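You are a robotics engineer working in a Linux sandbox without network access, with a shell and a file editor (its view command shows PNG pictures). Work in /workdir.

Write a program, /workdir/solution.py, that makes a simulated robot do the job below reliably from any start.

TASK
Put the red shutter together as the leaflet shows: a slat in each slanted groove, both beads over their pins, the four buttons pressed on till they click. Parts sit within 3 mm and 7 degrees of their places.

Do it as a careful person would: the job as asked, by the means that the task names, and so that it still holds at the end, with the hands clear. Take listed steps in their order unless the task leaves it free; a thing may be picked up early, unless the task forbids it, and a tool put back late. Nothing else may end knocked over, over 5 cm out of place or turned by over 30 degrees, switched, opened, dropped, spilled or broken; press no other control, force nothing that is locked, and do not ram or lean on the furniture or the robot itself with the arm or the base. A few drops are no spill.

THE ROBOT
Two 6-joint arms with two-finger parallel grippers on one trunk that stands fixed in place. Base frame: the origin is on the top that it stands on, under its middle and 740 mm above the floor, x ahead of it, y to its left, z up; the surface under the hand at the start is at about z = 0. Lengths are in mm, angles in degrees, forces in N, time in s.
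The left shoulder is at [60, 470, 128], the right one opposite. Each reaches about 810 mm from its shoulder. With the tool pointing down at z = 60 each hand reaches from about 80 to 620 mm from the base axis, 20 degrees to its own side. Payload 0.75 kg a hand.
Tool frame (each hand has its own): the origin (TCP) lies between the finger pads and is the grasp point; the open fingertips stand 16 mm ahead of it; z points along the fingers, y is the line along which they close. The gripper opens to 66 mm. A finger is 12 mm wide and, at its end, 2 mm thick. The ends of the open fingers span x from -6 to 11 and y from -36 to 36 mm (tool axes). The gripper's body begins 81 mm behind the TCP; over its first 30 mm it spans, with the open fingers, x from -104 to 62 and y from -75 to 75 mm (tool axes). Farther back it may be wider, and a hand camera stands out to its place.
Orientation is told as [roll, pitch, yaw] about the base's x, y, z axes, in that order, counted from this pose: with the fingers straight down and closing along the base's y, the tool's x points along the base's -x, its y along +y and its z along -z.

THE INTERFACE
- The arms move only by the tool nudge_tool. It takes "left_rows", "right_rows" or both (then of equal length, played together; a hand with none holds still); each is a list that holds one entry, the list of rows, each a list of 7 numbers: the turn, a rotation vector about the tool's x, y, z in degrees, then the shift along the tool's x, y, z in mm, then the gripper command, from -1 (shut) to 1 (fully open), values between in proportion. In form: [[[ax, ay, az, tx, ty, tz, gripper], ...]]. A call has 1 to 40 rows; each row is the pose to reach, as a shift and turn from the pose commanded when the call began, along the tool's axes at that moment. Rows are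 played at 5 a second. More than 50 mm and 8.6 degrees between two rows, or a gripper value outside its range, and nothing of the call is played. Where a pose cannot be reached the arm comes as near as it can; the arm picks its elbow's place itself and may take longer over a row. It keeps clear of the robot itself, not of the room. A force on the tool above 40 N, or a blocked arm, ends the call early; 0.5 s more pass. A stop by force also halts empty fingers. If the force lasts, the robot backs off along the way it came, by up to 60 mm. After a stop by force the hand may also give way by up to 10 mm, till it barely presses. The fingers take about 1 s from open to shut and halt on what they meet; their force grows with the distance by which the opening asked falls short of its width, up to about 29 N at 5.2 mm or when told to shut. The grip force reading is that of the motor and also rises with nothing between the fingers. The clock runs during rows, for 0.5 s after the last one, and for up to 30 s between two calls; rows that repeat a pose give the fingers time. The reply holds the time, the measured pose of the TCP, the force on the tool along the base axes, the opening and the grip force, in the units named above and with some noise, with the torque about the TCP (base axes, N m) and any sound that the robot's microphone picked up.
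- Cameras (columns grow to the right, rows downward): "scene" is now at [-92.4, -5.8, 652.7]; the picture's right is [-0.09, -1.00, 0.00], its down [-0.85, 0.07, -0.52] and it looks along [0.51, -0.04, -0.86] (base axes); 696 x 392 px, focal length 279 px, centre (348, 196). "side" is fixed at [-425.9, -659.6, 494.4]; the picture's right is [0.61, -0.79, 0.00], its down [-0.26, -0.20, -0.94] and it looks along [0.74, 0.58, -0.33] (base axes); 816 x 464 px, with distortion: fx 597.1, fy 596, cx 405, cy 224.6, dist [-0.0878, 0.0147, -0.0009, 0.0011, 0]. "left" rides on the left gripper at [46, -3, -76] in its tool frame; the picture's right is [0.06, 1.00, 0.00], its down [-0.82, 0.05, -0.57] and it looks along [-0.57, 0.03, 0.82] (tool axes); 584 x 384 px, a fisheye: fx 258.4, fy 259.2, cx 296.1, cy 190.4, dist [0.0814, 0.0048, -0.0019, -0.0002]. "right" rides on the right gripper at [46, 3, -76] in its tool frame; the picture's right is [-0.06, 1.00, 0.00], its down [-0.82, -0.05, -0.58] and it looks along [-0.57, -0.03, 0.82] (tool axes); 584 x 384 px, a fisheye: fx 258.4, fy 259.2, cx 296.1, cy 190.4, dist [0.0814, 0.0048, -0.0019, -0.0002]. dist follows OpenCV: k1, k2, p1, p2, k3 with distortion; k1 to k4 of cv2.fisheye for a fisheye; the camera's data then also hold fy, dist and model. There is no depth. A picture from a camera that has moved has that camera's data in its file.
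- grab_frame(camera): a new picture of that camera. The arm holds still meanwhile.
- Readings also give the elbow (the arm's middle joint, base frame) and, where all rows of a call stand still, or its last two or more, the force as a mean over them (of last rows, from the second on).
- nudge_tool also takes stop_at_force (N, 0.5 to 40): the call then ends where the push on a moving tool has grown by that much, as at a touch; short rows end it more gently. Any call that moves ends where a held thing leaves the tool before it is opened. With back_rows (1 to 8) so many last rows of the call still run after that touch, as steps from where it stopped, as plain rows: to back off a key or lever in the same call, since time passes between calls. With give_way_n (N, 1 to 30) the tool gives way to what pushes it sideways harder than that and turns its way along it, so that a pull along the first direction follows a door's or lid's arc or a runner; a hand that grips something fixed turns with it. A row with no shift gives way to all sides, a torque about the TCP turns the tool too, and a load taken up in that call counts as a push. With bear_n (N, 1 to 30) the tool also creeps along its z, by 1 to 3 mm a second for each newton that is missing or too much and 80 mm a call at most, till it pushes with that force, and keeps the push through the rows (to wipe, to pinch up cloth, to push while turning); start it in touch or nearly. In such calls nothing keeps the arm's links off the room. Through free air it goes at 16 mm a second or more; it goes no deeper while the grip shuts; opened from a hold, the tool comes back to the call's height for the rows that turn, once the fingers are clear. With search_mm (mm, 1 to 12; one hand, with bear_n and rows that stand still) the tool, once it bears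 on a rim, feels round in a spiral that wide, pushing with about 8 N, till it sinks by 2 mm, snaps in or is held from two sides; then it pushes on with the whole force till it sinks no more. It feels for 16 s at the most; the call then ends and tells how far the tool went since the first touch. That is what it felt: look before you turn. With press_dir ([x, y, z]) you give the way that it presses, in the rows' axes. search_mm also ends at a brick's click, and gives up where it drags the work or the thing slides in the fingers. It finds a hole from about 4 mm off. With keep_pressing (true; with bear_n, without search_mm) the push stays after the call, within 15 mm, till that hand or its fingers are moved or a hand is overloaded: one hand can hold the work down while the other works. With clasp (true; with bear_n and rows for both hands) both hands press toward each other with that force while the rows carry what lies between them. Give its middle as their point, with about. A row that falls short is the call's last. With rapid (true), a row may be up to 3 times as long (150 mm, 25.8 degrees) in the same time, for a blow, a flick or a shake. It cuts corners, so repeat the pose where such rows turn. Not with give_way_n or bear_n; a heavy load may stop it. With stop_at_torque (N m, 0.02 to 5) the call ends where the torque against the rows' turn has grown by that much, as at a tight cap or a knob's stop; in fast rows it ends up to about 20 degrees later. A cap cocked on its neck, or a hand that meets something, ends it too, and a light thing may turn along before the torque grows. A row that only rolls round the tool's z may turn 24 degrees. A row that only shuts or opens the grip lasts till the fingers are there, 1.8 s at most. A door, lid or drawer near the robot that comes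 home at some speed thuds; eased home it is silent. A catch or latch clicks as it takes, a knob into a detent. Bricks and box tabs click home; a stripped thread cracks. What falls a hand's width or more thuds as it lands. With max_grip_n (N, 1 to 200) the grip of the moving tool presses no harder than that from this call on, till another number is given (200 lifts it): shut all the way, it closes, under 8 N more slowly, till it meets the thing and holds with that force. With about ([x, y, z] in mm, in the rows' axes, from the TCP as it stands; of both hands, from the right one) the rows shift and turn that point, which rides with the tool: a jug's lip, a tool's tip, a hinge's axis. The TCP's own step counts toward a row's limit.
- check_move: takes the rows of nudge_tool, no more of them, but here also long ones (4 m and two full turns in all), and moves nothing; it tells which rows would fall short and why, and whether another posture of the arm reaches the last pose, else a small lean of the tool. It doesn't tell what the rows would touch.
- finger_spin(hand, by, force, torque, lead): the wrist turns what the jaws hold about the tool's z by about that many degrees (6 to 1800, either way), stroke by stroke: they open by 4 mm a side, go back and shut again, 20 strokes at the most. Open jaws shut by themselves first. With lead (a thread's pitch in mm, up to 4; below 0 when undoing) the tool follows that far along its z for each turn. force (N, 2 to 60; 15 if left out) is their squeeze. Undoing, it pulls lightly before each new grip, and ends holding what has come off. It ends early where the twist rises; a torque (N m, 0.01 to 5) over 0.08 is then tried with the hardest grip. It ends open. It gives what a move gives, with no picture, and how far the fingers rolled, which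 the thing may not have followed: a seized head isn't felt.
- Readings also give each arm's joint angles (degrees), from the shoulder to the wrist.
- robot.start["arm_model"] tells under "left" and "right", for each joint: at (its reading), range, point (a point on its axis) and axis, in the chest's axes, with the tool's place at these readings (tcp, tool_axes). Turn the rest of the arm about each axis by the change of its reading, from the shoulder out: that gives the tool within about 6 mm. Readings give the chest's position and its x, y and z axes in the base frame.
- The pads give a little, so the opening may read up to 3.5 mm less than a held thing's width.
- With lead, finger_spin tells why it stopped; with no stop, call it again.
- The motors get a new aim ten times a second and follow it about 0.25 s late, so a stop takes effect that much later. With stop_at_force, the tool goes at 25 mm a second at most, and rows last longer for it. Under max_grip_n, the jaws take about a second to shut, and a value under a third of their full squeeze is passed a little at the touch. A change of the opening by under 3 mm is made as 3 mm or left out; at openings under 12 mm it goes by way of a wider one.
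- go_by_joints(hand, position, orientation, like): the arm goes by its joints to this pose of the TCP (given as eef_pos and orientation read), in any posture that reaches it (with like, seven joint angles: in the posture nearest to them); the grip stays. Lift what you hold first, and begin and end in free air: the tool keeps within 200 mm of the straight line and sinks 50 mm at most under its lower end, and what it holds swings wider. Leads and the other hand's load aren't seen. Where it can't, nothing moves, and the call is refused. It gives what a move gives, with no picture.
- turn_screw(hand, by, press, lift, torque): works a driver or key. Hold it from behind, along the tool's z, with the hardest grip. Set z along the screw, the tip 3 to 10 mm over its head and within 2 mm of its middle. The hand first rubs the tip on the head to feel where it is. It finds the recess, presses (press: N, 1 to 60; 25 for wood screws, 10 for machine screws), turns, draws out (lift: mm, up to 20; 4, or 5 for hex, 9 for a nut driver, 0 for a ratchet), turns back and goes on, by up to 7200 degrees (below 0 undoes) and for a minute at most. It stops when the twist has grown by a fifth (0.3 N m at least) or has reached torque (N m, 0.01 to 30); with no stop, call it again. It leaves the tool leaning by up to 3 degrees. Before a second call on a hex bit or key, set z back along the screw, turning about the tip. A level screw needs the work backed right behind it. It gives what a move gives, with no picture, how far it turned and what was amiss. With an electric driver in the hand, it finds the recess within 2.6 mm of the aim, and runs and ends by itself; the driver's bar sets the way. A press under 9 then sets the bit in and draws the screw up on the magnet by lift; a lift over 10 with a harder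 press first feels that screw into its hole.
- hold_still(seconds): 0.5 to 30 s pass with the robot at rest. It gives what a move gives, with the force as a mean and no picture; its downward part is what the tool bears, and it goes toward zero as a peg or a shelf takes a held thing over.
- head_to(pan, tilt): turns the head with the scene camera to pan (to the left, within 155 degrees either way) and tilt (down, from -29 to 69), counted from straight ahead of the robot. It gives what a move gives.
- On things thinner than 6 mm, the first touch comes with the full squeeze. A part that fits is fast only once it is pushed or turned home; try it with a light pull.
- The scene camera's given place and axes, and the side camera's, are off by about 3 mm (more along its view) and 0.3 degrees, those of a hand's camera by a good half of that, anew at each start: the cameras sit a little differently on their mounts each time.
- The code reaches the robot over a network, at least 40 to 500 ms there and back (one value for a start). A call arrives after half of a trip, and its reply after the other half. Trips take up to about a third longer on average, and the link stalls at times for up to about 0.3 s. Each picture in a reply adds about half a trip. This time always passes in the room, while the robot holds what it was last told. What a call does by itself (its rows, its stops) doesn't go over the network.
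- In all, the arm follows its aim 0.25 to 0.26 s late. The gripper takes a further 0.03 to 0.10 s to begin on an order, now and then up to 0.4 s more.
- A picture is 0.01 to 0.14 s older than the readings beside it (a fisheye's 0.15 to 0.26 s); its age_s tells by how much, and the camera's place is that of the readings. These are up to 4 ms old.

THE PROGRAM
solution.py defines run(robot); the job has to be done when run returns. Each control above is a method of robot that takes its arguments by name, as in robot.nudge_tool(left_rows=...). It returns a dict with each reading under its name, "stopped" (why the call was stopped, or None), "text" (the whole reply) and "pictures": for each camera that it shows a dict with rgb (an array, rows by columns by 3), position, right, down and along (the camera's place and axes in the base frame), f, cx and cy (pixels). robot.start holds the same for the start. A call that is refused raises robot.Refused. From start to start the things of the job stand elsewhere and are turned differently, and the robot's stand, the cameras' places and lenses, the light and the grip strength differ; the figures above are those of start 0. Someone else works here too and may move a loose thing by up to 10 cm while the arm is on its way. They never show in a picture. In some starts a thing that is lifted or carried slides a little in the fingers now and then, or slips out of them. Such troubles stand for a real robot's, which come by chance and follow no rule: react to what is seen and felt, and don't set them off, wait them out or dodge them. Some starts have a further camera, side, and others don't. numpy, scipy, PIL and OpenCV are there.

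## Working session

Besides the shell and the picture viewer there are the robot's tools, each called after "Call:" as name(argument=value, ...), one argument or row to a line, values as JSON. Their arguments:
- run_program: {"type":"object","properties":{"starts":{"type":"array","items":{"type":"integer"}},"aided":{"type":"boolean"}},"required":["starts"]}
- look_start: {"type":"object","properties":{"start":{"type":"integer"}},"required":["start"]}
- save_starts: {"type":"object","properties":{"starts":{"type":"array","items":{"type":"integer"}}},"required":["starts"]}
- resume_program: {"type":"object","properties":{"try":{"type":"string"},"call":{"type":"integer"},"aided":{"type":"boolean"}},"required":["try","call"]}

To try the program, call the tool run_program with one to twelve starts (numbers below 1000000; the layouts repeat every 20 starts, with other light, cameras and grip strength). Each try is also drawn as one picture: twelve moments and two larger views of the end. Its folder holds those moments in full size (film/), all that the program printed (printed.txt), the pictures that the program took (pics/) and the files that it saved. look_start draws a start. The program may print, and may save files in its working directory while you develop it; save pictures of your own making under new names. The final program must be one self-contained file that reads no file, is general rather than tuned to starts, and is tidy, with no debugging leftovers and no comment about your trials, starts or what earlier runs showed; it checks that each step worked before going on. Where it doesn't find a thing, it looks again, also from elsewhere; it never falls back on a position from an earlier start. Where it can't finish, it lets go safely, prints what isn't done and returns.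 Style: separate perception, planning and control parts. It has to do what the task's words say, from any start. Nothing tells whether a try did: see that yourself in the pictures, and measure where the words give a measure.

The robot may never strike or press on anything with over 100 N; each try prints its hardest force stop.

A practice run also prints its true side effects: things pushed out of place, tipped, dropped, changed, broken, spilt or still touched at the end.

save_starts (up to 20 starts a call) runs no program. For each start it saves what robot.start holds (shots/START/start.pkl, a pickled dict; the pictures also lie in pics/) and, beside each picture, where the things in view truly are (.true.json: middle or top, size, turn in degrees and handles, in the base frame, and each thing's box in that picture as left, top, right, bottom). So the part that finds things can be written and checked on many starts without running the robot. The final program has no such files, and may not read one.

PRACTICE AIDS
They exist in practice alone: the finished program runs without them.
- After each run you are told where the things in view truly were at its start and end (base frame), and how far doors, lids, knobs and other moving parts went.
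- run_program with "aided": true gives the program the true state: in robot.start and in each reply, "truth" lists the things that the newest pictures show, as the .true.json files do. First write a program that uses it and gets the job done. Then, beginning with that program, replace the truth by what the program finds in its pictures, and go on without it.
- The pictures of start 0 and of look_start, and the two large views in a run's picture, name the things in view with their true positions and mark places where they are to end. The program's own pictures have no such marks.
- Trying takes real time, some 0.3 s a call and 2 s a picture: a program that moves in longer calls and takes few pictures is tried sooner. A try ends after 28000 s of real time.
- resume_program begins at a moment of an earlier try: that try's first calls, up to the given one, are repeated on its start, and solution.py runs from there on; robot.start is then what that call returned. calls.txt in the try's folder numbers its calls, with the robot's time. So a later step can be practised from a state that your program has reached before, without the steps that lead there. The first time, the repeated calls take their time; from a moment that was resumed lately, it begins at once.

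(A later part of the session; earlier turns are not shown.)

```bash
cd /workdir; cat src/f_planning.py src/f_z_plans.py src/g_arm.py
```

```text
class Blocked(Exception):
    """A step cannot be done from here."""


class GiveUp(Exception):
    """The job cannot be finished."""


def rod(a, b, width):
    along = unit(b - a)
    across = unit(np.cross(along, X if abs(along[2]) > 0.9 else Z))
    return Box(from_axes(np.array([along, across, np.cross(along, across)]).T, (a + b) / 2), (norm(b - a), width, width))


HAND_BODY = [Box.between((-27, -76, -97), (27, 76, -68)),        # the fingers' rail, in the tool's axes
             Box.between((27, -9, -92), (62, 9, -68)),           # the camera
             Box.between((-104, -24, -142), (-27, 24, -90)),     # the bracket across from it
             Box.between((-40, -34, -230), (32, 34, -97))]       # the wrist


def finger_slices(opening, marks):
    """The fingers are wedges: for each, blocks between these distances from its tip."""
    return [Box.between((-4 - 0.42 * min(far, 58), s * opening / 2, 16 - near),
                        (8 + 0.48 * min(far, 58), s * (opening / 2 + min(2 + 0.43 * far, 25)), 16 - far))
            for s in (1, -1) for near, far in marks]


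@functools.lru_cache(maxsize=None)
def hand_points(opening):
    slices = finger_slices(opening, [(s, s) for s in (0, 5, 10, 15, 21, 28, 36, 46, 58, 72)])
    return np.vstack([block.surface(16) for block in HAND_BODY + slices])


def arm_blocks(chain, q, opening):
    tool, _, points = chain.frames(q)
    hand = HAND_BODY + finger_slices(opening, ((0, 8), (8, 20), (20, 38), (38, 84)))
    return [rod(points[1], points[2], 90), rod(points[2], points[4], 70)] + [block.moved(tool) for block in hand]


def pillar(foot, width, height):
    return [Box(pose(foot + Z * height / 2, (0, 0, yaw)), (width, 0.42 * width, height)) for yaw in (0, 45, 90, 135)]


def robot_feet(chains):
    """What the camera post and the arms stand on."""
    blocks = pillar(np.zeros(3), 104, 55) + [Box.between((-40, -40, 55), (40, 40, 115))]
    for chain in chains:
        blocks += pillar(chain.shoulder * [1, 1, 0], 204, 20) + pillar(chain.shoulder * [1, 1, 0], 135, 170)
    return blocks


class Space:
    """The room as one arm has to mind it, with this opening and this load (a block in the tool's axes)."""

    def __init__(self, chain, blocks, opening, load=None):
        self.chain = chain
        self.points = hand_points(round(opening))
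        self.load = np.empty((0, 3)) if load is None else load.surface(12)
        self.back = np.array([inv(block.place) for block in blocks])
        self.half = np.array([block.half for block in blocks])

    def room(self, points, most=45.0):
        """How far these points are from the nearest block."""
        middle = points.mean(0)
        reach = np.linalg.norm(points - middle, axis=1).max() + most
        near = box_distance(self.back[:, :3, :3] @ middle + self.back[:, :3, 3], self.half) < reach
        local = points @ self.back[near, :3, :3].transpose(0, 2, 1) + self.back[near, None, :3, 3]
        return box_distance(local, self.half[near, None]).min(initial=most)

    def clearance(self, q, with_load=True):
        tool, _, joints = self.chain.frames(q)
        points = apply(tool, np.vstack([self.points, self.load]) if with_load else self.points)
        forearm = joints[2] + np.linspace(0, 1, 9)[:, None] * (joints[4] - joints[2])
        upper = rod(joints[1], joints[2], 80)
        return min(points[:, 2].min(), self.room(points), self.room(forearm, 77) - 32, upper.distance(points).min())

    def allows(self, tool, clearance, ease=4.0, with_load=True):
        """The posture for this pose if it is easy and clear enough, else None."""
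        q = self.chain.posture(tool)
        return q if q is not None and self.chain.ease(q) >= ease and self.clearance(q, with_load) >= clearance else None

    def line(self, q, target, step=14.0):
        """Postures along the straight way from q to a pose, or None."""
        begin = self.chain.forward(q)
        way, path = gap(begin, target), [q]
        count = int(np.ceil(max(norm(way[:3]) / step, norm(way[3:]) / 3, 1e-6)))
        for i in range(1, count + 1):
            q = self.chain.solve(nudged(begin, way * i / count), q)
            if q is None or self.chain.ease(q) < min(1, self.chain.ease(path[0]) - 1) or np.abs(q - path[-1]).max() > 20:
                return None
            path.append(q)
        return path

    @staticmethod
    def swing(a, b):
        return list(np.linspace(a, b, 2 + int(np.abs(b - a).max() / 2)))

    def is_clear(self, path, margin=16.0):
        """Whether the path keeps the margin, or near its ends at least as much room as they have."""
        places = np.array([self.chain.forward(q)[:3, 3] for q in path])
        ends = [self.clearance(path[i]) - 1.5 + 0.2 * np.maximum(np.linalg.norm(places - places[i], axis=1) - 25, 0)
                for i in (0, -1)]
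        needed = np.minimum(margin, np.minimum(*ends))
        return all(self.clearance(q) >= least for q, least in zip(path, needed))

    def exits(self, q):
        """Ways out of a posture into freer air: none, or upward and toward the shoulder."""
        yield [q]
        tool = self.chain.forward(q)
        inward = unit((self.chain.shoulder - tool[:3, 3]) * [1, 1, 0])
        for up, back in ((35, 0), (70, 0), (35, 50), (70, 60), (130, 30), (130, 120), (200, 100), (60, -80), (150, -100)):
            path = self.line(q, shifted(tool, Z * up + inward * back))
            if path and self.is_clear(path):
                yield path

    def route(self, q, goal, by_way_of):
        """A clear path between two postures."""
        direct = self.line(q, self.chain.forward(goal))
        if direct and np.abs(direct[-1] - goal).max() < 5 and self.is_clear(direct):
            return direct
        pairs = sorted(((a, b[::-1]) for b in list(self.exits(goal)) for a in list(self.exits(q))),
                       key=lambda pair: len(pair[0]) + len(pair[1]))
        for middle in [[]] + [[posture] for posture in by_way_of]:
            for out, into in pairs:
                stops = [out[-1]] + middle + [into[0]]
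                across = [p for a, b in zip(stops, stops[1:]) for p in self.swing(a, b)]
                if self.is_clear(across):
                    return out + across + into
        raise Blocked("no clear way for the arm")


OPENINGS = {"slat": 24.0, "bead": 35.0, "button": 34.0}       # the fingers as they come down on a part
RELEASES = {"slat": 14.0, "bead": 35.0, "button": 28.0}       # and as they let it go
LEANS = {"slat": (0, 10, 20), "bead": (0, 12), "button": (0, 14, 28, -14, -28)}
LOOK_FROM, WIDE = 50.0, 66.0


def hold(kind, lean):
    """A part's pose in the tool's axes: fingers across its y, leaning so that they point toward its +x."""
    tips = {"slat": (-34, 0, -2), "bead": (-94, 0, -3.2), "button": (0.1 * lean, 0, -3.8 + 0.08 * abs(lean))}[kind]
    return inv(pose(tips, (0, -lean, 0)) @ tool_pose((0, 0, 0)) @ pose((-2, 0, -16)))


class Way:
    """How an arm holds a part at one place: the turn of the part's axes about their z, and the fingers' lean."""

    def __init__(self, arm, spin, lean, merit):
        self.arm, self.spin, self.lean, self.merit = arm, turned((0, 0, spin)), lean, merit


class Planner:
    """Chooses arms, grips and paths."""

    def __init__(self, bench):
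        self.bench = bench

    def other(self, arm):
        return self.bench.arms[arm is self.bench.arms[0]]

    def space(self, arm, opening=None, without=(), alone=False):
        other, blocks = self.other(arm), self.bench.obstacles(without)
        if not alone:
            blocks += arm_blocks(other.chain, other.joints(), other.gap())
        load = Box(arm.held, SIZES[arm.part.kind]) if arm.part else None
        return Space(arm.chain, blocks, arm.gap() if opening is None else opening, load)

    @staticmethod
    def rest(arm, ahead=210, out=0, height=230):
        x, y, _ = arm.chain.shoulder
        return arm.chain.posture(tool_pose((x + ahead, y + np.sign(y) * out, height)))

    def viewpoint(self, point, across):
        """An arm and a posture from which its camera sees this point, with the fingers' line near that direction."""
        arms = sorted(self.bench.arms, key=lambda arm: norm(arm.chain.shoulder - point))
        spaces = [self.space(arm, WIDE, alone=True) for arm in arms]
        for lean, distance in ((0, 190), (18, 190), (0, 140), (35, 170), (50, 150)):
            for arm, space in zip(arms, spaces):
                options = []
                for bearing, spin in itertools.product(range(0, 360 if lean else 1, 45), range(0, 360, 30)):
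                    tool = pose(point, lean * turned((0, 0, bearing))[:3, 0]) @ tool_pose((0, 0, 0), (0, 0, spin)) @ pose((30, 0, -distance))
                    q = space.allows(tool, 25, 8)
                    if q is not None:
                        options.append((100 * abs(tool[:3, 1] @ across) - abs(q[5]) / 10, q))
                if options:
                    return arm, max(options, key=lambda option: option[0])[1]
        raise Blocked("no arm can look there")

    @staticmethod
    def merit(space, tools, least):
        """How comfortable the worst of these poses is; None if one is out of reach or too tight."""
        worst = np.inf
        for tool in tools:
            q = space.chain.posture(tool)
            if q is None or space.chain.ease(q) < 3:
                return None
            clearance = space.clearance(q, with_load=False)
            if clearance < least:
                return None
            worst = min(worst, min(space.chain.ease(q), 20) + 3 * min(clearance, 4) - abs(q[5]) / 30)
        return worst

    def ways(self, arm, kind, place, opening, heights, without=()):
        """The best way for each lean in which this arm can hold a part at this place, or for the grip that it has."""
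        space, best = self.space(arm, opening, without, alone=True), {}
        grips = {0: arm.held} if arm.part else {lean: hold(kind, lean) for lean in LEANS[kind]}
        for (lean, held), spin in itertools.product(grips.items(), range(0, 360, 20 if kind == "button" else 180)):
            tools = [lifted(place, h) @ turned((0, 0, spin)) @ inv(held) for h in heights]
            merit = self.merit(space, tools, -4 if kind == "bead" else 0)
            if merit is not None and (lean not in best or merit - abs(lean) / 4 > best[lean].merit):
                best[lean] = Way(arm, spin, lean, merit - abs(lean) / 4)
        return sorted(best.values(), key=lambda way: -way.merit)

    def takes(self, arm, part):
        return self.ways(arm, part.kind, part.place, OPENINGS[part.kind], (0, LOOK_FROM), [part])

    def puts(self, arm, kind, seat):
        heights = {"slat": (24, 58), "bead": (3, 35), "button": (0, 30)}[kind]
        return self.ways(arm, kind, self.bench.frame @ seat, RELEASES[kind], heights)

    def options(self, kind, seats):
        """For each loose part and seat, the best take and put: by one arm if that can be, else by one each."""
        arms, table = self.bench.arms, {}
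        puts = [[way for arm in arms for way in self.puts(arm, kind, seat)] for seat in seats]
        for part in self.bench.loose(kind):
            takes = [way for arm in arms for way in self.takes(arm, part)]
            for index, ends in enumerate(puts):
                pairs = [(a.merit + b.merit - (0 if a.arm is b.arm else 100), a, b) for a in takes for b in ends
                         if a.arm is not b.arm or a.lean == b.lean]
                if pairs:
                    table[part, index] = max(pairs, key=lambda pair: pair[0])
        return table

    def choose(self, kind, seats):
        """The part, its seat and the way to take it, for the next step."""
        table, parts = self.options(kind, seats), self.bench.loose(kind)
        if not table:
            raise Blocked(f"no {kind} is in reach")
        best = (-np.inf, None)
        for order in itertools.permutations(parts + [None] * (len(seats) - len(parts)), len(seats)):
            pairs = [pair for pair in zip(order, range(len(seats))) if pair in table]
            total = sum(table[pair][0] + 1000 for pair in pairs)
            if pairs and total > best[0]:
                best = (total, pairs[0])
        part, index = best[1]
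        return part, seats[index], table[part, index][1]

    def free_spot(self, arm, takers=()):
        """A pose on the bare table where the arm can set its part down, and these arms can take it."""
        kind = arm.part.kind
        space, here = self.space(arm, alone=True), arm.place()[:3, 3]
        places = [pose((x, y, SIZES[kind][2] / 2), (0, 0, yaw)) for x in range(60, 461, 40) for y in range(-400, 401, 40)
                  for yaw in ((0,) if kind == "button" else (0, 90))]
        for place in sorted(places, key=lambda place: norm(place[:3, 3] - here)):
            if space.room(Box(place, SIZES[kind]).surface(12)) > 35:
                ways = self.ways(arm, kind, place, OPENINGS[kind], (0, LOOK_FROM))
                if ways and all(self.takes(taker, Part(kind, place)) for taker in takers):
                    return place @ ways[0].spin
        raise Blocked(f"no room to set the {kind} down")

    def meeting(self, giver, taker, given, taken):
        """Where the giver is to show its part so that the taker can grip it; given and taken are its poses in their tools."""
        spaces, options = [self.space(arm, alone=True) for arm in (giver, taker)], []
        side = np.sign(giver.chain.shoulder[1])
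        for x, z, spin in itertools.product((260, 320, 380), (210, 250, 300), range(0, 360, 30)):
            place = pose((x, 0, z), (-90 * side, 0, 0)) @ turned((0, 0, spin))
            tools = [place @ inv(given), place @ inv(taken), place @ inv(taken) @ pose((0, 0, -LOOK_FROM))]
            postures = [arm.chain.posture(tool) for arm, tool in zip((giver, taker, taker), tools)]
            if all(q is not None and giver.chain.ease(q) > 15 for q in postures):
                twist = max(np.abs(q[[3, 5]]).max() for q in postures)
                options.append((z + 2 * twist, place, postures))
        for _, place, postures in sorted(options, key=lambda option: option[0]):
            if all(space.clearance(q) > 30 for space, q in zip(spaces + spaces[1:], postures)):
                return place
        raise Blocked("no place to pass the part from hand to hand")


# ============================== control ==============================

CAMERA_SEATS = {"left": (46.4, -2.8, -76.0), "right": (46.4, 2.8, -76.0)}        # in the tools' axes


class Link:
    """The robot, with its newest readings."""

    def __init__(self, robot):
        self.robot, self.reading, self.clicked = robot, dict(robot.start), False
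        self.chest = from_axes(np.array(robot.start["chest axes"]).T, robot.start["chest position"])

    def call(self, name, **arguments):
        try:
            reply = getattr(self.robot, name)(**arguments)
        except self.robot.Refused as refusal:
            raise Blocked(str(refusal)) from refusal
        self.reading.update(reply)
        self.clicked |= any(sound in str(reply.get("heard", "")) for sound in ("click", "snap"))
        return reply

    def picture(self, camera):
        return View(self.call("grab_frame", camera=camera)["pictures"][camera])


class Friction:
    """How far each joint's aim has to lead it, from its load and the way it moves; learnt as the arm lands."""

    USUAL = np.array([[0, 0.14, 0, 0], [-0.1, 0.2, -0.15, 0.09], [-0.1, 0.2, -0.1, 0.03],
                      [0, 0.15, -0.2, 0], [0.05, 0.17, -0.2, 0], [0, 0.17, 0, 0]])
    SPREAD, NOISE = np.array([0.08, 0.08, 0.03, 0.03]), 0.1

    def __init__(self):
        self.factors = self.USUAL.copy()
        self.doubt = np.tile(np.diag(self.SPREAD ** 2), (6, 1, 1))

    @staticmethod
    def terms(loads, way):
        return np.stack([np.ones(6), way, loads, way * np.abs(loads)], 1)

    def lead(self, loads, way):
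        return (self.factors * self.terms(loads, way)).sum(1)

    def learn(self, loads, way, lead):
        surprise = np.clip(lead - self.lead(loads, way), -0.3, 0.3)
        for j, terms in enumerate(self.terms(loads, way)):
            if way[j]:
                self.doubt[j, :2, :2] += np.eye(2) * 0.012 ** 2
                gain = self.doubt[j] @ terms / (terms @ self.doubt[j] @ terms + self.NOISE ** 2)
                self.factors[j] += gain * surprise[j]
                self.doubt[j] -= np.outer(gain, terms @ self.doubt[j])


class Arm:
    """One arm: `model` is the arm as its readings tell it, `chain` as it truly is."""

    STIFFNESS = np.radians([43, 265, 227, 10, 37, 10])          # N m a degree

    def __init__(self, link, side):
        self.link, self.side = link, side
        self.aim, self.aim_known = self.read(), False
        mount = inv(self.aim) @ View(link.robot.start["pictures"][side]).place
        mount[:3, 3] = CAMERA_SEATS[side]
        self.model = self.chain = Chain(link.reading["arm_model"][side], link.chest, mount)
        self.friction = Friction()
        self.opening, self.part, self.held = self.width(), None, None

    def value(self, name):
        return self.link.reading[f"{self.side}_{name}"]

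    def read(self):
        return tool_pose(self.value("eef_pos"), self.value("orientation"))

    def width(self):
        return self.value("width")

    def gap(self):
        return max(self.opening, self.width())

    def joints(self):
        rough = np.array(self.value("joint angles"))[JOINTS]
        exact = self.model.solve(self.read(), rough)
        return rough if exact is None or np.abs(exact - rough).max() > 3 else exact

    def place(self):
        return self.chain.forward(self.joints())

    def look(self):
        view = self.link.picture(self.side)
        view.joints = self.joints()
        self.locate(view)
        return view

    def locate(self, view):
        view.tool = self.chain.forward(view.joints)
        view.place = view.tool @ self.chain.mount

    def aim_for(self, q, way=np.zeros(6), push=None):
        """The aim that brings the joints there, moving that way; push is a point and a force to bring to bear on it."""
        aim = q + self.friction.lead(self.model.loads(q), way)
        if push is not None:
            _, axes, points = self.chain.frames(q)
            aim = aim + (np.cross(push[0] - points, push[1]) * axes).sum(1) / 1000 / self.STIFFNESS
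        return self.model.forward(aim)

    def renew_aim(self):
        """Sets the aim afresh to where the arm is; for free air."""
        aim = self.aim_for(self.joints())
        angles = Rotation.from_matrix(aim[:3, :3] @ DOWN).as_euler("xyz", degrees=True)
        self.link.call("go_by_joints", hand=self.side, position=aim[:3, 3].tolist(), orientation=angles.tolist(),
                       like=list(self.value("joint angles")))
        self.aim, self.aim_known = aim, True

    def play(self, aims, **options):
        """Plays these aims, one a row. Tells whether all of them were played."""
        grip = float(np.clip(self.opening / 33 - 1, -1, 1))
        for first in range(0, len(aims), 40):
            some = aims[first:first + 40]
            steps = [inv(self.aim) @ aim for aim in some]
            rows = [[*turn_of(step).tolist(), *step[:3, 3].tolist(), grip] for step in steps]
            reply = self.link.call("nudge_tool", **{f"{self.side}_rows": [rows]}, **options)
            self.aim = some[-1]
            if reply["stopped"] or "short by" in reply["text"]:
                self.aim, self.aim_known = self.aim_for(self.joints()), False
                return False
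        return True

    def paced(self, path, pace):
        """The path cut into rows of at most so many millimetres, with a gentle start and end."""
        poses = [self.chain.forward(q) for q in path]
        steps = np.array([gap(a, b) for a, b in zip(poses, poses[1:])])
        costs = np.maximum(np.linalg.norm(steps[:, :3], axis=1) / pace, np.linalg.norm(steps[:, 3:], axis=1) / 6.5)
        marks = np.r_[0, np.cumsum(costs + 1e-6)]
        shares = np.r_[0.5, np.ones(int(np.ceil(max(marks[-1] - 1.1, 0)))), 0.4, 0.2]
        stops = np.r_[0, np.cumsum(shares)] / shares.sum() * marks[-1]
        return np.stack([np.interp(stops, marks, joint) for joint in np.transpose(path)], 1)

    def follow(self, path, pace=38.0, free=True, **options):
        """Goes along a path of postures, each joint's aim leading it by its friction."""
        rows = self.paced(path, pace)
        changes = np.diff(rows, axis=0)
        moves = np.abs(changes).sum(0) > 0.07
        ways = np.sign(changes) * moves
        aims = [self.aim_for(q, way) for q, way in zip([rows[0], *rows[1:], rows[-1]], [ways[0], *ways, ways[-1]])]
        done = self.play(aims, **options)
        if done and free:
            read, loads = self.joints(), self.model.loads(rows[-1])
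            slid = np.abs(rows[-1] - rows[max(-5, -len(rows))]) > 0.5
            aimed = self.model.solve(self.aim, read)
            if self.aim_known and aimed is not None:
                self.friction.learn(loads, ways[-1] * slid, aimed - read)
        return done

    def push(self, point, force):
        """Brings this force to bear on a point that the hand touches."""
        q = self.joints()
        way = np.sign(np.linalg.solve(self.chain.jacobian(q)[1], np.r_[force, 0, 0, 0])) * [0, 1, 1, 0, 0, 0]
        return self.play([self.aim_for(q, way, (point, force))] * 2)

    def grip(self, opening, rows=2):
        self.opening = opening
        self.play([self.aim] * rows)
```

```bash
cd /workdir; cat src/h_job.py; cat hooks.py exp10.py dev.py
```

```text
class Fitting:
    """How a kind of part is lowered into its seat.

    ends: the points of it that go in first; within: how well they have to be lined up; heights: over the seat,
    where it is lined up and where it stops to be checked; aside: how far from the seat the frame is sighted."""

    def __init__(self, ends, within, heights, aside=0.0):
        self.ends, self.within, self.aside = np.array(ends, float), within, aside
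        self.above, *self.stages = heights

    def offsets(self, place, part):
        return apply(inv(place) @ part, self.ends) - self.ends


FITTINGS = {"slat": Fitting([(79, 0, -18), (-79, 0, -18)], (0.5, 1.2, 2), (47, 31, 22)),
            "bead": Fitting([(130, 0, 0), (-130, 0, 0)], (0.7, 0.7, 2), (25, 13, 2), aside=50),
            "button": Fitting([(0, 0, -8)], (0.5, 0.5, 2), (15, 5, 1.5))}
TRIES = [(0, 0, 0), (-1, 0, 0), (0, -0.7, 0), (1, 0, 0), (-1, 0.7, 0)]       # shifts of the aim, try by try
SETBACKS, STEPS = 25, 120           # so many at the most before the job is given up


class Job:
    """The steps of the leaflet."""

    def __init__(self, robot):
        self.link = Link(robot)
        self.arms = [Arm(self.link, side) for side in ("left", "right")]
        self.bench = Bench(View(robot.start["pictures"]["scene"]), self.arms)
        self.planner = Planner(self.bench)
        self.trail = None           # where a part was lost that has not been looked for yet
        self.unchecked = None       # the arm, the part and the tool's pose of a release that has not been checked yet

    # ---- moves

    def travel(self, arm, path, **options):
        done = arm.follow(path, **options)
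        self.check_grip(arm)
        return done

    def go(self, arm, target):
        """Takes an arm to a pose or a posture, round whatever is in the way."""
        goal = arm.chain.posture(target) if np.shape(target) == (4, 4) else target
        if goal is None:
            raise Blocked("a pose is out of reach")
        if np.abs(arm.joints() - goal).max() < 1:
            return
        if not arm.aim_known:
            arm.renew_aim()
        if not self.travel(arm, self.planner.space(arm).route(arm.joints(), goal, [self.planner.rest(arm)])):
            raise Blocked("an arm was stopped on its way")

    def straight(self, arm, *targets, pace=10.0, **options):
        path, space = [arm.joints()], self.planner.space(arm)
        for target in targets:
            leg = space.line(path[-1], target)
            if leg is None:
                raise Blocked("a pose is out of reach")
            path += leg[1:]
        return self.travel(arm, path, pace=pace, **options)

    def park(self, arm):
        self.go(arm, self.planner.rest(arm))

    # ---- getting ready, and finding things

    def prepare(self):
        if not self.bench.find_frame(View(self.link.robot.start["pictures"]["scene"])):
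            raise Blocked("the frame is not to be seen")
        self.link.call("head_to", pan=0, tilt=62)
        for arm in self.arms:
            self.park(arm)
        self.bench.find_frame(self.link.picture("scene"))
        for arm in self.arms:
            self.calibrate(arm)
            self.park(arm)
        self.survey(*SEATS)

    def calibrate(self, arm):
        side = np.sign(arm.chain.shoulder[1])
        for x, y, z, roll, pitch, yaw in ((-50, 130, 190, 0, 0, -30), (-70, 90, 130, -25, 0, 0), (-80, 140, 140, 0, -25, -80),
                                          (-20, 170, 130, 10, 20, 10), (-130, 110, 140, -15, -20, -20)):
            tool = self.bench.frame @ tool_pose((x, side * y, z), (side * roll, pitch, side * yaw))
            if self.planner.space(arm).allows(tool, 25) is not None:
                self.go(arm, tool)
                self.bench.see_frame(arm, arm.look())

    def survey(self, *kinds):
        """Looks for the parts that are not accounted for: with the scene camera, then closely with a hand's."""
        for arm in self.arms:
            self.park(arm)
        scene = self.link.picture("scene")
        for kind in kinds:
            visited = []
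            for hint in self.bench.hints(scene, kind):
                point = hint.place[:3, 3]
                if self.bench.lacking(kind) and self.bench.is_new(hint) and all(norm(point - p) > 50 for p in visited):
                    visited.append(point)
                    self.look_for(kind, point, hint.place[:3, 0 if kind == "bead" else 1])

    def look_for(self, kind, point, across=Y):
        try:
            arm, posture = self.planner.viewpoint(point, across)
            self.park(self.planner.other(arm))
            arm.opening = WIDE
            self.go(arm, posture)
        except Blocked:
            return
        self.bench.find(arm, arm.look(), kind, point)

    def search(self, kind):
        """Looks where a part was lost, then over the whole table from afar, then patch by patch."""
        trail, self.trail = self.trail, None
        if trail is not None:
            self.look_for(kind, trail * [1, 1, 0])
        if self.bench.lacking(kind):
            self.survey(kind)
        for x, y in itertools.product((60, 260, 460), range(-450, 451, 180)):
            if not self.bench.loose(kind):
                self.look_for(kind, np.array([x, y, 0.0]))
        if not self.bench.loose(kind):
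            raise GiveUp(f"a {kind} is not to be found")

    def lose(self, part, near, why):
        self.bench.forget(part, near)
        self.trail = near
        raise Blocked(f"a {part.kind} {why}")

    # ---- taking a part

    def check_grip(self, arm):
        if arm.part and not -4 < arm.width() - SIZES[arm.part.kind][1] < 3:
            part, arm.part = arm.part, None
            self.lose(part, (arm.place() @ arm.held)[:3, 3], "is not in the fingers")

    def take(self, part, seat, way):
        arm, held = way.arm, hold(part.kind, way.lean)
        self.park(self.planner.other(arm))
        part.place, part.seat = part.place @ way.spin, seat
        arm.opening = OPENINGS[part.kind]
        for _ in range(4):
            before = part.place
            self.go(arm, lifted(before, LOOK_FROM) @ inv(held))
            if not self.bench.see_loose(arm, arm.look(), part):
                self.lose(part, before[:3, 3], "is not where it was")
            if norm(gap(before, part.place)[:3]) < 8:
                break
        self.straight(arm, lifted(part.place, 26) @ inv(held), part.place @ inv(held))
        arm.grip(0)
        gripped = inv(arm.place()) @ part.place
        if norm(gripped[:3, 3] - held[:3, 3]) > 5 or not -4 < arm.width() - SIZES[part.kind][1] < 3:
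            arm.grip(OPENINGS[part.kind])
            self.straight(arm, shifted(arm.place(), Z * LOOK_FROM))
            self.lose(part, part.place[:3, 3], "was not gripped")
        arm.part, arm.held = part, from_axes(held[:3, :3], gripped[:3, 3] * [1, 0, 1])
        self.straight(arm, shifted(arm.place(), Z * 45))

    def release(self, arm, opening, away):
        """Opens the fingers and draws them back by this shift."""
        arm.part = None
        arm.grip(opening)
        self.straight(arm, shifted(arm.place(), away))

    def pass_slat(self, giver):
        taker, part = self.planner.other(giver), giver.part
        held = hold("slat", next((way.lean for way in self.planner.puts(taker, "slat", part.seat)), 0))
        flip = turned((0, 180, 0))
        self.go(giver, self.planner.meeting(giver, taker, giver.held, held @ flip) @ inv(giver.held))
        self.bench.see_held(giver, giver.look())
        place = giver.place() @ giver.held @ flip
        taker.opening = 40
        self.go(taker, place @ inv(held) @ pose((0, 0, -LOOK_FROM)))
        place = self.bench.see_offered(taker.look(), place)
        self.straight(taker, place @ inv(held))
        taker.grip(0)
        self.check_grip(giver)
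        if not -4 < taker.width() - SLAT[1] < 3:
            self.release(taker, 40, -LOOK_FROM * taker.place()[:3, 2])
            raise Blocked("the other hand missed the slat")
        taker.part, taker.held = part, held
        self.release(giver, 40, -LOOK_FROM * giver.place()[:3, 2])
        self.park(giver)

    def set_down(self, arm, takers=()):
        part = arm.part
        place = self.planner.free_spot(arm, takers)
        self.go(arm, lifted(place, LOOK_FROM) @ inv(arm.held))
        self.bench.see_held(arm, arm.look())
        self.straight(arm, lifted(place, 10) @ inv(arm.held), place @ inv(arm.held), pace=6, free=False)
        part.place = place
        self.release(arm, OPENINGS[part.kind], Z * LOOK_FROM)

    # ---- putting a part in its place

    def deliver(self, arm):
        """Puts the held part in its seat, or passes it on if this arm can't."""
        self.check_grip(arm)
        part, other = arm.part, self.planner.other(arm)
        self.park(other)
        ways = self.planner.puts(arm, part.kind, part.seat)
        if ways:
            self.link.clicked = False
            self.insert(arm, part.seat @ ways[0].spin)
            part.place, part.seated = self.bench.frame @ part.seat, True
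            self.unchecked = (arm, part, arm.place())
            self.release(arm, RELEASES[part.kind], part.place[:3, 2] * 45)
        elif part.kind == "slat":
            self.pass_slat(arm)
        else:
            self.set_down(arm, [other])

    def sight(self, arm, seat):
        """Looks at the frame and the held part; gives the seat's pose as seen from here."""
        view = arm.look()
        frame = self.bench.see_frame(arm, view)
        self.bench.see_held(arm, view)
        return (self.bench.frame if frame is None else frame) @ seat

    def line_up(self, arm, place, fitting):
        self.straight(arm, lifted(place, 8) @ inv(arm.held), place @ inv(arm.held))
        for _ in range(4):
            if (np.abs(fitting.offsets(place, arm.place() @ arm.held)) < fitting.within).all():
                return
            self.straight(arm, place @ inv(arm.held))

    def lower(self, arm, place, fitting):
        """Lowers the held part stage by stage. Tells whether it went in."""
        for height in fitting.stages:
            self.straight(arm, lifted(place, height) @ inv(arm.held), pace=4, free=False)
            self.bench.see_held(arm, arm.look())
            if fitting.offsets(place, arm.place() @ arm.held)[:, 2].max() > height + 3.5:
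                return False
        return True

    def insert(self, arm, seat):
        fitting = FITTINGS[arm.part.kind]
        aside = pose(-X * np.sign(seat[0, 3]) * fitting.aside)
        for shift in TRIES:
            self.go(arm, self.bench.frame @ aside @ lifted(seat, fitting.above + 9) @ inv(arm.held))
            place = self.sight(arm, seat) @ pose(shift)
            self.line_up(arm, lifted(place, fitting.above), fitting)
            if self.lower(arm, place, fitting):
                return
            rise = fitting.above + 9 - fitting.offsets(place, arm.place() @ arm.held)[:, 2].min()
            self.straight(arm, shifted(arm.place(), place[:3, 2] * rise), free=False)
        raise Blocked(f"a {arm.part.kind} does not go in")

    def press(self, arm, part, forces):
        """Presses on a part's top with the shut fingertips, harder and harder till it clicks."""
        up, tool = part.place[:3, 2], arm.place()
        tip = apply(tool, (2 - np.clip(40 * tool[:3, 0] @ up, -5, 5), 0, 16))
        top = part.place[:3, 3] + up * SIZES[part.kind][2] / 2
        arm.grip(0)
        self.straight(arm, shifted(tool, top - tip + up * 14), shifted(tool, top - tip + up * 5))
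        self.straight(arm, shifted(tool, top - tip), pace=3, free=False)
        for force in forces:
            if self.link.clicked or not arm.push(top, -up * force):
                break
        self.straight(arm, shifted(arm.place(), up * 40), free=False)

    def settle(self, arm, part, tool):
        """Sees that a part which was let go is in its seat, and presses it home if need be."""
        if part.kind != "bead":
            for height in (45, 90):
                self.go(arm, shifted(tool, part.place[:3, 2] * height))
                arm.grip(WIDE)
                off = self.bench.see_seated(arm, arm.look(), part)
                if off is not None:
                    break
            else:
                self.unchecked = None
                self.lose(part, part.place[:3, 3], "is not in its seat")
            if part.kind == "slat" and off[2, 3] > 3:
                self.press(arm, part, (5, 10))
                raise Blocked("a slat had to be pushed home")
            if part.kind == "button" and not self.link.clicked:
                self.press(arm, part, (7, 12, 17, 22, 26, 29))
                if not self.link.clicked:
                    raise Blocked("a button did not click")
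        self.unchecked = None

    # ---- the whole job

    def advance(self, kind):
        holder = next((arm for arm in self.arms if arm.part), None)
        if holder:
            self.deliver(holder)
        elif self.unchecked:
            self.settle(*self.unchecked)
        elif self.trail is not None or not self.bench.loose(kind):
            self.search(kind)
        else:
            seats = self.bench.free_seats(kind)
            self.take(*self.planner.choose(kind, seats[:1] if kind == "slat" else seats))

    def assemble(self):
        self.prepare()
        setbacks = 0
        for _ in range(STEPS):
            kinds = [kind for kind in SEATS if self.bench.free_seats(kind)]
            if not kinds and not self.unchecked:
                return
            try:
                self.advance(kinds[0] if kinds else None)
            except Blocked as setback:
                print(f"Setback: {setback}.")
                setbacks += 1
                if setbacks > SETBACKS:
                    break
        raise GiveUp("too much went wrong")

    def withdraw(self):
        """Sets down what is held and takes the hands clear."""
        for step in (self.set_down, self.park):
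            for arm in self.arms:
                try:
                    if arm.part or step == self.park:
                        step(arm)
                except Blocked as trouble:
                    print(f"The {arm.side} arm could not withdraw: {trouble}.")

    def report(self):
        for kind in SEATS:
            if self.bench.free_seats(kind):
                print(f"Not done: {len(self.bench.free_seats(kind))} of {COUNTS[kind]} {kind}s are not in place.")
        if self.unchecked:
            print(f"Not done: the last {self.unchecked[1].kind} is not known to be home.")


def run(robot):
    job = Job(robot)
    try:
        job.assemble()
    except (Blocked, GiveUp) as trouble:
        print(f"Giving up: {trouble}.")
    job.withdraw()
    job.report()

# ---- dev hooks
import pickle,time,traceback
np.set_printoptions(precision=2,suppress=True,linewidth=200)
LOG=[]
def note(*a): LOG.append(a)
_call=Link.call
def call(self,name,**k):
    self.n=getattr(self,'n',0)+1
    r=_call(self,name,**k)
    extra=[l for l in r['text'].split('\n') if not l.startswith(('clock','left_','right_','chest','head pan','stops so far','stopped')) and 'joints allow' not in l] if name!='grab_frame' else []
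    if extra or r.get('stopped'): print('  [%d]'%self.n,name,(r.get('stopped') or '')[:150],' | '.join(extra)[:200])
    note('call',self.n,name,k,{a:b for a,b in r.items() if a not in('pictures','text')}); return r
Link.call=call
_pic=Link.picture
def picture(self,camera):
    v=_pic(self,camera); self.p=getattr(self,'p',-1)+1; v.n=self.p; note('pic',v.n,self.n); v.camera=camera; return v
Link.picture=picture
_fit=fit_shape
def fit_shape(view,shape,seen,spread,reaches=(8,5,3,2),pivot=None,blockers=()):
    f=_fit(view,shape,seen,spread,reaches,pivot,blockers)
    name=[k for k,v in globals().items() if v is shape and k.endswith('SHAPE')]
    rec=('fit',getattr(view,'n',-1),getattr(view,'camera','scene'),name[0] if name else '?',seen,spread,reaches,pivot,[(b.place,2*b.half) for b in blockers],f.seen,f.count,f.share,view.place.copy(),getattr(view,'joints',None),f.covariance)
    f.rec=rec
    return f
_fit_in=fit_in
LAST={}
def fit_in(view,shape,place,*a,**k):
    f=_fit_in(view,shape,place,*a,**k); LOG.append(f.rec+(place,)); LAST.setdefault('fits',[]).append('%d/%.2f'%(f.count,f.share)); return f
def fits(): return ' '.join(LAST.pop('fits',[])[-4:])
_learn=Friction.learn
def learn(self,loads,way,lead):
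    note('land',id(self),loads,way,lead,self.lead(loads,way)); _learn(self,loads,way,lead)
Friction.learn=learn
def six(t): return np.r_[t[:3,3],turn_of(t)].round(1)
def wrap(cls,name,before=None,after=None):
    f=getattr(cls,name)
    def g(self,*a,**k):
        s=before(self,*a,**k) if before else None
        r=f(self,*a,**k)
        if after: after(self,r,s,*a,**k)
        return r
    setattr(cls,name,g)
def pn(link): return 'c%d p%d'%(getattr(link,'n',0),getattr(link,'p',-1))
wrap(Job,'take',lambda J,part,seat,way: print(pn(J.link),'TAKE',part.kind,part.place[:3,3].round(),'->',seat[:3,3].round(),way.arm.side,way.lean,'t=%.0f'%J.link.reading['clock']))
wrap(Job,'look_for',lambda J,*a: fits(),lambda J,r,s,kind,point,*a: print(pn(J.link),'look',kind,point.round(),'lacking',J.bench.lacking(kind)))
wrap(Job,'pass_slat',lambda J,g: print(pn(J.link),' PASS'))
wrap(Job,'set_down',lambda J,*a: print(pn(J.link),' SET DOWN'))
def _b(J,arm,place,fitting):
    LAST['place']=place; print('   above',six(inv(place)@arm.place()@arm.held),arm.side)
def _a(J,r,s,arm,place,fitting):
    LAST.pop('place'); note('lower',arm.part.kind,arm.side,r)
    if not r: print('   MISS')
wrap(Job,'lower',_b,_a)
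def _b(B,arm,view): fits(); return arm.held
def _a(B,r,s,arm,view):
    d=gap(s,arm.held).round(1)
    if 'place' in LAST: print('   p%d stage'%view.n,six(inv(LAST['place'])@arm.place()@arm.held),'F',arm.value('wrist_force'),'d',d,fits(),'' if r else 'NOFIT')
    else: print('   p%d held d'%view.n,d,fits(),'' if r else 'NOFIT')
wrap(Bench,'see_held',_b,_a)
wrap(Bench,'see_frame',lambda *a: fits(),lambda B,r,s,arm,view: print('   p%d NOFRAME'%view.n,fits()) if r is None else None)
wrap(Bench,'see_seated',lambda *a: fits(),lambda B,r,s,arm,view,part: print('   p%d seated'%view.n,None if r is None else six(r),fits()))
_off=Bench.see_offered
def see_offered(view,place):
    fits(); r=_off(view,place); print('   p%d offered'%view.n,six(inv(place)@r),fits()); return r
Bench.see_offered=staticmethod(see_offered)
def _a(A,r,s,point,force): print('   push',norm(force),A.value('eef_pos'),A.value('wrist_force'))
wrap(Arm,'push',None,_a)
def dump(): pickle.dump(LOG,open('log.pkl','wb'))
_run=run
def run(robot):
    t=time.time(); c=time.process_time()
    try: (go if 'go' in globals() else _run)(robot)
    except Exception: print(traceback.format_exc()[-1200:])
    finally: dump(); print('END real %.0f cpu %.0f'%(time.time()-t,time.process_time()-c))
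_ss=Bench.see_seated
def see_seated(self,arm,view,part):
    r=_ss(self,arm,view,part)
    return np.eye(4) if r is None else r
Bench.see_seated=see_seated
import glob,pickle,sys
exec(''.join(open(f).read() for f in sorted(glob.glob('/workdir/src/*.py'))))
np.set_printoptions(precision=2,suppress=True,linewidth=220)
def save(n,rgb): cv2.imwrite('/workdir/v/'+n+'.png',np.ascontiguousarray(np.clip(rgb,0,255).astype(np.uint8)[...,::-1]))
def overlay(view,items,s=2,blockers=()):
    im=cv2.resize(view.rgb,None,fx=s,fy=s,interpolation=cv2.INTER_CUBIC).clip(0,255).astype(np.uint8)
    for shape,seen in items:
        idx,px,n,cr=shape.visible(view,seen,blockers)
        if not len(idx): continue
        off,found,hid=find_edges(view,px,n,cr,shape.paint,2)
        for p,o,f,h in zip(px,off,found,hid):
            col=(0,255,0) if f and abs(o)<.8 else ((0,128,255) if h else (255,255,0))
            cv2.circle(im,tuple(np.round((p+.5)*s-.5).astype(int)),1,col,-1)
    return im
def grid(ims,cols):
    ims=list(ims)
    while len(ims)%cols: ims.append(np.zeros_like(ims[0]))
    return np.vstack([np.hstack(ims[i:i+cols]) for i in range(0,len(ims),cols)])
class FakeRobot:
    class Refused(Exception): pass
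    def __init__(s,k):
        import truth; s.start=truth.start(k)
import json,os
def rundir(r): return sorted(glob.glob('/workdir/runs/%03d_*'%r))[0] if isinstance(r,int) else '/workdir/runs/'+r
def loadlog(r): return pickle.load(open(rundir(r)+'/log.pkl','rb'))
def picfiles(r): return [f for f in sorted(glob.glob(rundir(r)+'/pics/*.png'),key=lambda f:int(os.path.basename(f).split('_')[0])) if not os.path.basename(f).startswith('000')]
def loadview(r,n):
    f=picfiles(r)[n]
    d=json.load(open(f[:-4]+'.json')); d['rgb']=cv2.imread(f)[...,::-1]
    return View(d)
def showfits(r,ns,s=1.5,cols=3,name='a',crop=None):
    L=loadlog(r); ims=[]
    for n in ns:
        v=loadview(r,n); im=cv2.resize(v.rgb,None,fx=s,fy=s,interpolation=cv2.INTER_CUBIC).clip(0,255).astype(np.uint8)
        for l in L:
            if l[0]=='fit' and l[1]==n and l[3] in globals():
                shape=globals()[l[3]]; idx,px,nr,cr=shape.visible(v,l[9],[Box(a,b) for a,b in l[8]])
                if not len(idx): continue
                off,found,hid=find_edges(v,px,nr,cr,shape.paint,2)
                for p,o,f,h in zip(px,off,found,hid):
                    col=(0,255,0) if f and abs(o)<.8 else ((0,128,255) if h else (255,255,0))
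                    cv2.circle(im,tuple(np.round((p+.5)*s-.5).astype(int)),1,col,-1)
        if crop: im=im[int(crop[1]*s):int(crop[3]*s),int(crop[0]*s):int(crop[2]*s)].copy()
        cv2.putText(im,str(n),(5,18),0,.6,(0,255,255),2); ims.append(im)
    h=max(i.shape[0] for i in ims); w=max(i.shape[1] for i in ims)
    save(name,grid([np.pad(i,((0,h-i.shape[0]),(0,w-i.shape[1]),(0,0))) for i in ims],cols))
def bestfits(r,shape):
    best={}
    for l in loadlog(r):
        if l[0]=='fit' and l[3]==shape and l[2]!='scene' and (l[1] not in best or l[11]*min(l[10],30)>best[l[1]][11]*min(best[l[1]][10],30)): best[l[1]]=l
    return best
def zoom(v,shape,seen,blockers=(),half=None,size=300,text='',dots=True):
    c=v.pixels(seen[:3,3]); half=half or max(20,int(258*20/norm(seen[:3,3]))); s=size/(2*half)
    M=np.array([[s,0,size/2-s*c[0]],[0,s,size/2-s*c[1]]]); im=cv2.warpAffine(v.rgb,M,(size,size),flags=cv2.INTER_CUBIC).clip(0,255).astype(np.uint8)
    idx,px,nr,cr=shape.visible(v,seen,blockers)
    if len(idx) and dots:
        off,found,hid=find_edges(v,px,nr,cr,shape.paint,2)
        for p,o,f,h in zip(px,off,found,hid):
            cv2.circle(im,tuple(np.round(M@np.r_[p,1]).astype(int)),2,(0,255,0) if f and abs(o)<.8 else ((0,128,255) if h else (255,255,0)),-1)
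    cv2.putText(im,text,(5,18),0,.55,(0,255,255),2); return im
def calls(r,p0,p1,side=None):
    L=loadlog(r); pic={l[1]:l[2] for l in L if l[0]=='pic'}
    for l in L:
        if l[0]=='call' and pic[p0]<=l[1]<=pic.get(p1,1e9):
            k,rep=l[3],l[4]
            if l[2]=='grab_frame': print(l[1],'pic',[n for n in pic if pic[n]==l[1]],k); continue
            for s in ('left','right'):
                if s+'_rows' in k or k.get('hand')==s: print(l[1],l[2],s,len(k[s+'_rows'][0]) if s+'_rows' in k else '',rep['clock'],rep[s+'_eef_pos'],rep[s+'_orientation'],'F',rep[s+'_wrist_force'],'w',rep[s+'_width'],rep[s+'_grasp_force'],rep['stopped'] or '')
```

View /workdir/start0/pics/000_scene.png

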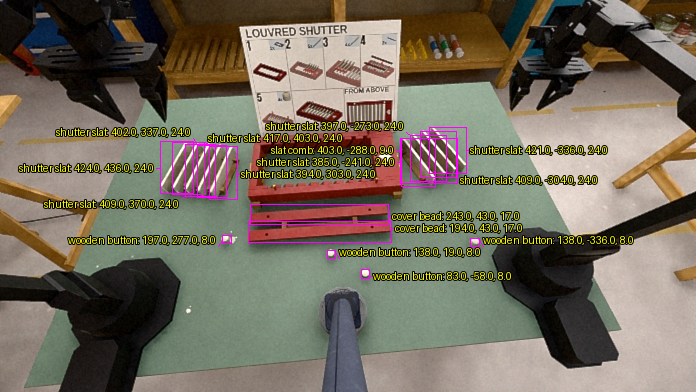

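```bash
cd /workdir; ls runs; ls runs/015_start8; cat runs/015_start8/printed.txt | tail -75; cat truth.py; cat t9.py
```

```text
002_start1
003_start0
004_start0
005_start0
006_start0
007_start0
007_start3
008_start0
009_start0
010_start0
011_start0
012_start0
012_start2
013_start0
013_start2
014_start0
014_start2
014_start7
015_start4
015_start8
015_start9
calls.txt
film
film.png
log.pkl
pics
printed.txt
solution.py
   p84 stage [ 0.7 -0.7 11.7  0.1  0.1  0. ] F [1.9, -1.8, 3.3] d [-0.4  0.1  0.2 -0.   0.1 -0. ] 135/0.82 
   p85 stage [ 1.6 -1.4  0.7 -0.2  0.4  0. ] F [-5.6, 4.8, 4.2] d [-1.7  0.1  0.4 -0.   0.2 -0. ] 143/0.72 
c288 p85 TAKE bead [249. -97.  17.] -> [-86.   0.  56.] left 0 t=677
   p87 held d [-0.4 -0.3 -1.1 -0.   0.1  0.2] 170/0.90 
   above [-0.1  0.2 25.8  0.   0.1  0.1] left
   p88 stage [-0.5 -0.1 13.4 -0.1  0.1  0. ] F [1.3, -1.4, 3.1] d [ 0.3  0.1  0.1  0.   0.  -0. ] 177/0.91 
   p89 stage [-0.3  0.5  2.5  0.4  0.4 -0. ] F [0.9, -1.0, 3.8] d [ 0.4  0.1 -1.1 -0.5  0.3  0. ] 159/0.78 
c305 p89 TAKE button [ 151. -316.    8.] -> [  86. -130.   68.] right 0 t=714
   p91 NOFRAME 56/0.76
   p91 held d [-1.7 -0.5  1.1  0.  -0.7 -0. ] 32/0.81 
   above [-0.3  0.3 15.2  0.   0.   0. ] right
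   p92 stage [ 0.6  0.3  4.5  0.  -0.3 -0. ] F [2.1, 2.0, 3.2] d [-0.4 -0.   0.6 -0.  -0.2 -0. ] 33/0.83 
   p93 stage [ 0.5  0.9 -1.5  0.2 -1.2  0. ] F [5.8, 4.4, 3.6] d [-0.1  0.1  0.2 -0.1 -1.1 -0.1] 31/0.84 
   p94 seated [-0.  -0.4 -0.7 -0.  -0.   0. ] 71/0.72 27/1.00 30/0.83
   push 6.999999999999999 [477.9, -104.9, 92.6] [-4.5, -4.8, 11.5]
   push 11.999999999999998 [477.7, -104.8, 92.4] [9.1, 8.4, 20.4]
  [330] nudge_tool  heard: snap
   push 17.0 [477.7, -105.0, 91.5] [6.9, 7.1, 25.0]
Setback: row 1 steps farther than a row can; nothing moved.
   p95 seated [-0.1 -0.4 -1.7 -0.  -0.1  0. ] 68/0.71 25/0.93 29/0.81
c334 p95 TAKE button [263. 252.   8.] -> [ 86. 130.  68.] left 0 t=767
   p97 NOFRAME 50/0.69
   p97 held d [ 0.1  0.1  1.6  0.  -0.3  0. ] 32/0.80 
   above [-0.2 -0.3 13.3 -0.1 -0.   0.1] left
   p98 stage [-0.2 -0.1  3.3 -0.2 -0.3  0.1] F [1.1, -2.1, 3.2] d [-0.3 -0.1  0.5  0.  -0.2 -0. ] 27/0.88 
   p99 stage [ 0.1 -0.1  1.5  0.  -0.1  0.1] F [-11.3, 8.8, -2.0] d [-0.1 -0.   0.2  0.  -0.1 -0. ] 28/0.95 
   p100 NOFRAME 44/0.72
   p100 seated [-0.4  0.2 -1.4 -0.  -0.   0. ] 24/0.89 29/0.81
   push 7.0 [478.1, 147.3, 93.2] [-4.4, 2.9, 11.4]
   push 12.000000000000002 [478.2, 147.4, 93.1] [6.5, -4.5, 20.0]
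  [359] nudge_tool  heard: snap
   push 17.0 [478.6, 147.1, 92.1] [6.1, -3.6, 26.9]
c360 p100 TAKE button [253. 179.   8.] -> [ -86. -130.   68.] left 28 t=819
   p102 NOFRAME 47/0.54
   p102 held d [0. 0. 0. 0. 0. 0.] 31/0.66 NOFIT
   above [ 0.1  0.9 16.  -0.2  0.1  0. ] left
   p103 stage [ 2.   1.5  9.2  0.1 -0.5  0.1] F [2.7, -6.6, 10.0] d [0. 0. 0. 0. 0. 0.] 25/0.59 NOFIT
   MISS
   p104 NOFRAME 48/0.56
   p104 held d [0. 0. 0. 0. 0. 0.] 23/0.50 NOFIT
   above [ 0.8  1.1 16.6  0.1 -0.1  0.2] left
   p105 stage [-0.1  0.2  6.8 -0.1 -0.   0.1] F [0.2, -2.3, 8.0] d [0. 0. 0. 0. 0. 0.] 26/0.60 NOFIT
   p106 stage [ 0.2  0.1  6.2 -0.2 -0.2  0. ] F [-1.1, 1.5, 8.8] d [0. 0. 0. 0. 0. 0.] 24/0.55 NOFIT
   MISS
   p107 NOFRAME 50/0.67
   p107 held d [0. 0. 0. 0. 0. 0.] 22/0.48 NOFIT
   above [ 0.6  0.2 16.5  0.  -0.1  0. ] left
   p108 stage [ 0.3  0.9  6.8  0.2 -0.1 -0.2] F [-2.6, 5.6, 5.0] d [0. 0. 0. 0. 0. 0.] 26/0.56 NOFIT
   p109 stage [ 0.7  0.8  6.4  0.2 -0.2 -0.2] F [-0.8, 1.2, 9.8] d [0. 0. 0. 0. 0. 0.] 21/0.46 NOFIT
   MISS
   p110 NOFRAME 52/0.71
   p110 held d [0. 0. 0. 0. 0. 0.] 19/0.50 NOFIT
   above [-0.4 -0.4 14.7 -0.2  0.1 -0.2] left
   p111 stage [ 0.7 -0.8  6.5 -0.3 -0.2 -0.3] F [1.9, -4.3, 8.4] d [0. 0. 0. 0. 0. 0.] 19/0.50 NOFIT
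   p112 stage [ 0.9 -0.6  6.2 -0.3 -0.2 -0.2] F [-2.2, 4.1, 10.1] d [0. 0. 0. 0. 0. 0.] 22/0.48 NOFIT
   MISS
   p113 NOFRAME 50/0.65
   p113 held d [0. 0. 0. 0. 0. 0.] 22/0.50 NOFIT
   above [ 0.1  0.5 15.9 -0.2  0.1  0.2] left
   p114 stage [ 1.6  0.2  7.6  0.  -0.2  0.2] F [-0.3, 0.6, 3.4] d [0. 0. 0. 0. 0. 0.] 22/0.48 NOFIT
   p115 stage [ 1.1 -0.6  3.6 -0.1 -0.4  0.1] F [4.8, -11.0, 4.0] d [0. 0. 0. 0. 0. 0.] 23/0.58 NOFIT
   p116 seated [-1.3 -0.6 -0.3  0.1 -0.1 -0. ] 68/0.74 24/0.96 31/0.86
  [422] nudge_tool  heard: snap
   push 7.0 [303.8, -110.5, 97.4] [-0.6, 3.4, 9.8]
c423 p116 TAKE button [127. 303.   8.] -> [-86. 130.  68.] left 0 t=932
   p118 held d [-1.5  0.   1.5 -0.  -0.7  0. ] 34/0.83 
   above [-0.4  0.5 15.4  0.   0.1 -0.1] left
   p119 stage [ 0.3 -0.1  5.2  0.1 -0.4 -0.3] F [1.3, -1.4, 5.1] d [-0.3 -0.   0.5  0.  -0.2  0. ] 37/0.93 
   p120 stage [ 0.7 -0.1  0.6 -0.  -0.1 -0.3] F [0.9, -0.9, 3.8] d [-0.2  0.1  0.2  0.  -0.1  0. ] 33/0.87 
   p121 seated [ 0.1  0.   1.  -0.1 -0.   0. ] 221/0.73 47/0.96 32/0.89
   push 7.0 [305.1, 145.3, 93.4] [-0.2, -0.3, 13.8]
   push 12.0 [305.2, 145.4, 93.2] [0.5, -1.4, 17.0]
  [449] nudge_tool  heard: snap
   push 17.0 [305.2, 145.3, 92.4] [2.0, -3.3, 25.4]
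END real 1057 cpu 159
import json,glob,pickle,numpy as np
def things(s):
    th={}
    for f in glob.glob(f'/workdir/shots/{s}/pics/*.true.json'):
        for t in json.load(open(f))['things']:
            th[(t['name'],tuple(t['centre']))]=t
    return [th[k] for k in sorted(th)]
def start(s): return pickle.load(open(f'/workdir/shots/{s}/start.pkl','rb'))
if __name__=='__main__':
  for s in range(20):
    T=things(s)
    g=lambda n:[t for t in T if n in t['name']]
    sl=np.array([t['centre'] for t in g('shutter slat')])
    out=[]
    for side in (sl[sl[:,1]>0],sl[sl[:,1]<0]):
        side=side[np.argsort(side[:,1])]; d=side[-1]-side[0]
        out.append((len(side),side.mean(0)[:2].round().tolist(),round(np.degrees(np.arctan2(-d[0],d[1]))),round(np.hypot(d[0],d[1])/(len(side)-1),1)))
    print(s,'F',[(t['centre'][:2],t['yaw']) for t in g('frame')],'B',[(t['centre'][:2],t['yaw']) for t in g('bead')][:1],out,[tuple(int(v) for v in t['centre'][:2]) for t in g('button')], set(t['name'] for t in T)-{'cover bead','shutter slat','wooden button','red shutter frame'})
from dev import *
import truth,time,sys
def setup(k):
    J=Job(FakeRobot(k)); J.bench.find_frame(View(J.link.reading['pictures']['scene'])); T=truth.things(k)
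    J.bench.frame=pose((np.array(J.bench.frame[:3,3])-[40,20,0]).__truediv__(50).round()*50+[40,20,0])
    sl=np.array([t['centre'] for t in T if 'shutter slat' in t['name']])
    for side in (sl[sl[:,1]>0],sl[sl[:,1]<0]):
        side=side[np.argsort(side[:,1])]; d=side[-1]-side[0]
        for c in side: J.bench.parts.append(Part('slat',pose(c,(0,0,np.degrees(np.arctan2(-d[0],d[1]))))))
    for t in T:
        if 'bead' in t['name']: J.bench.parts.append(Part('bead',pose(np.array(t['centre'])-[0,0,.5],(0,0,t['yaw']))))
        if 'button' in t['name']: J.bench.parts.append(Part('button',pose(t['centre'])))
    return J
if __name__=='__main__':
  for k in range(20):
    J=setup(k); out=[]; t=time.time()
    for kind in SEATS:
        seats=list(SEATS[kind])
        while seats:
            try: part,seat,a,b=J.planner.choose(kind,seats[:1] if kind=='slat' else seats)
            except Blocked as e: out.append('!!'+str(e)); seats=seats[1:]; continue
            seats=[s for s in seats if s is not seat]; part.seat=seat; part.place=J.bench.frame@seat
            out.append(f"{a.arm.side[0]}{a.lean}{b.arm.side[0].upper()+str(b.lean) if a.arm is not b.arm else ''}({min(a.merit,b.merit):.0f})")
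        out.append('|')
    print(k,' '.join(out),round(time.time()-t))
```

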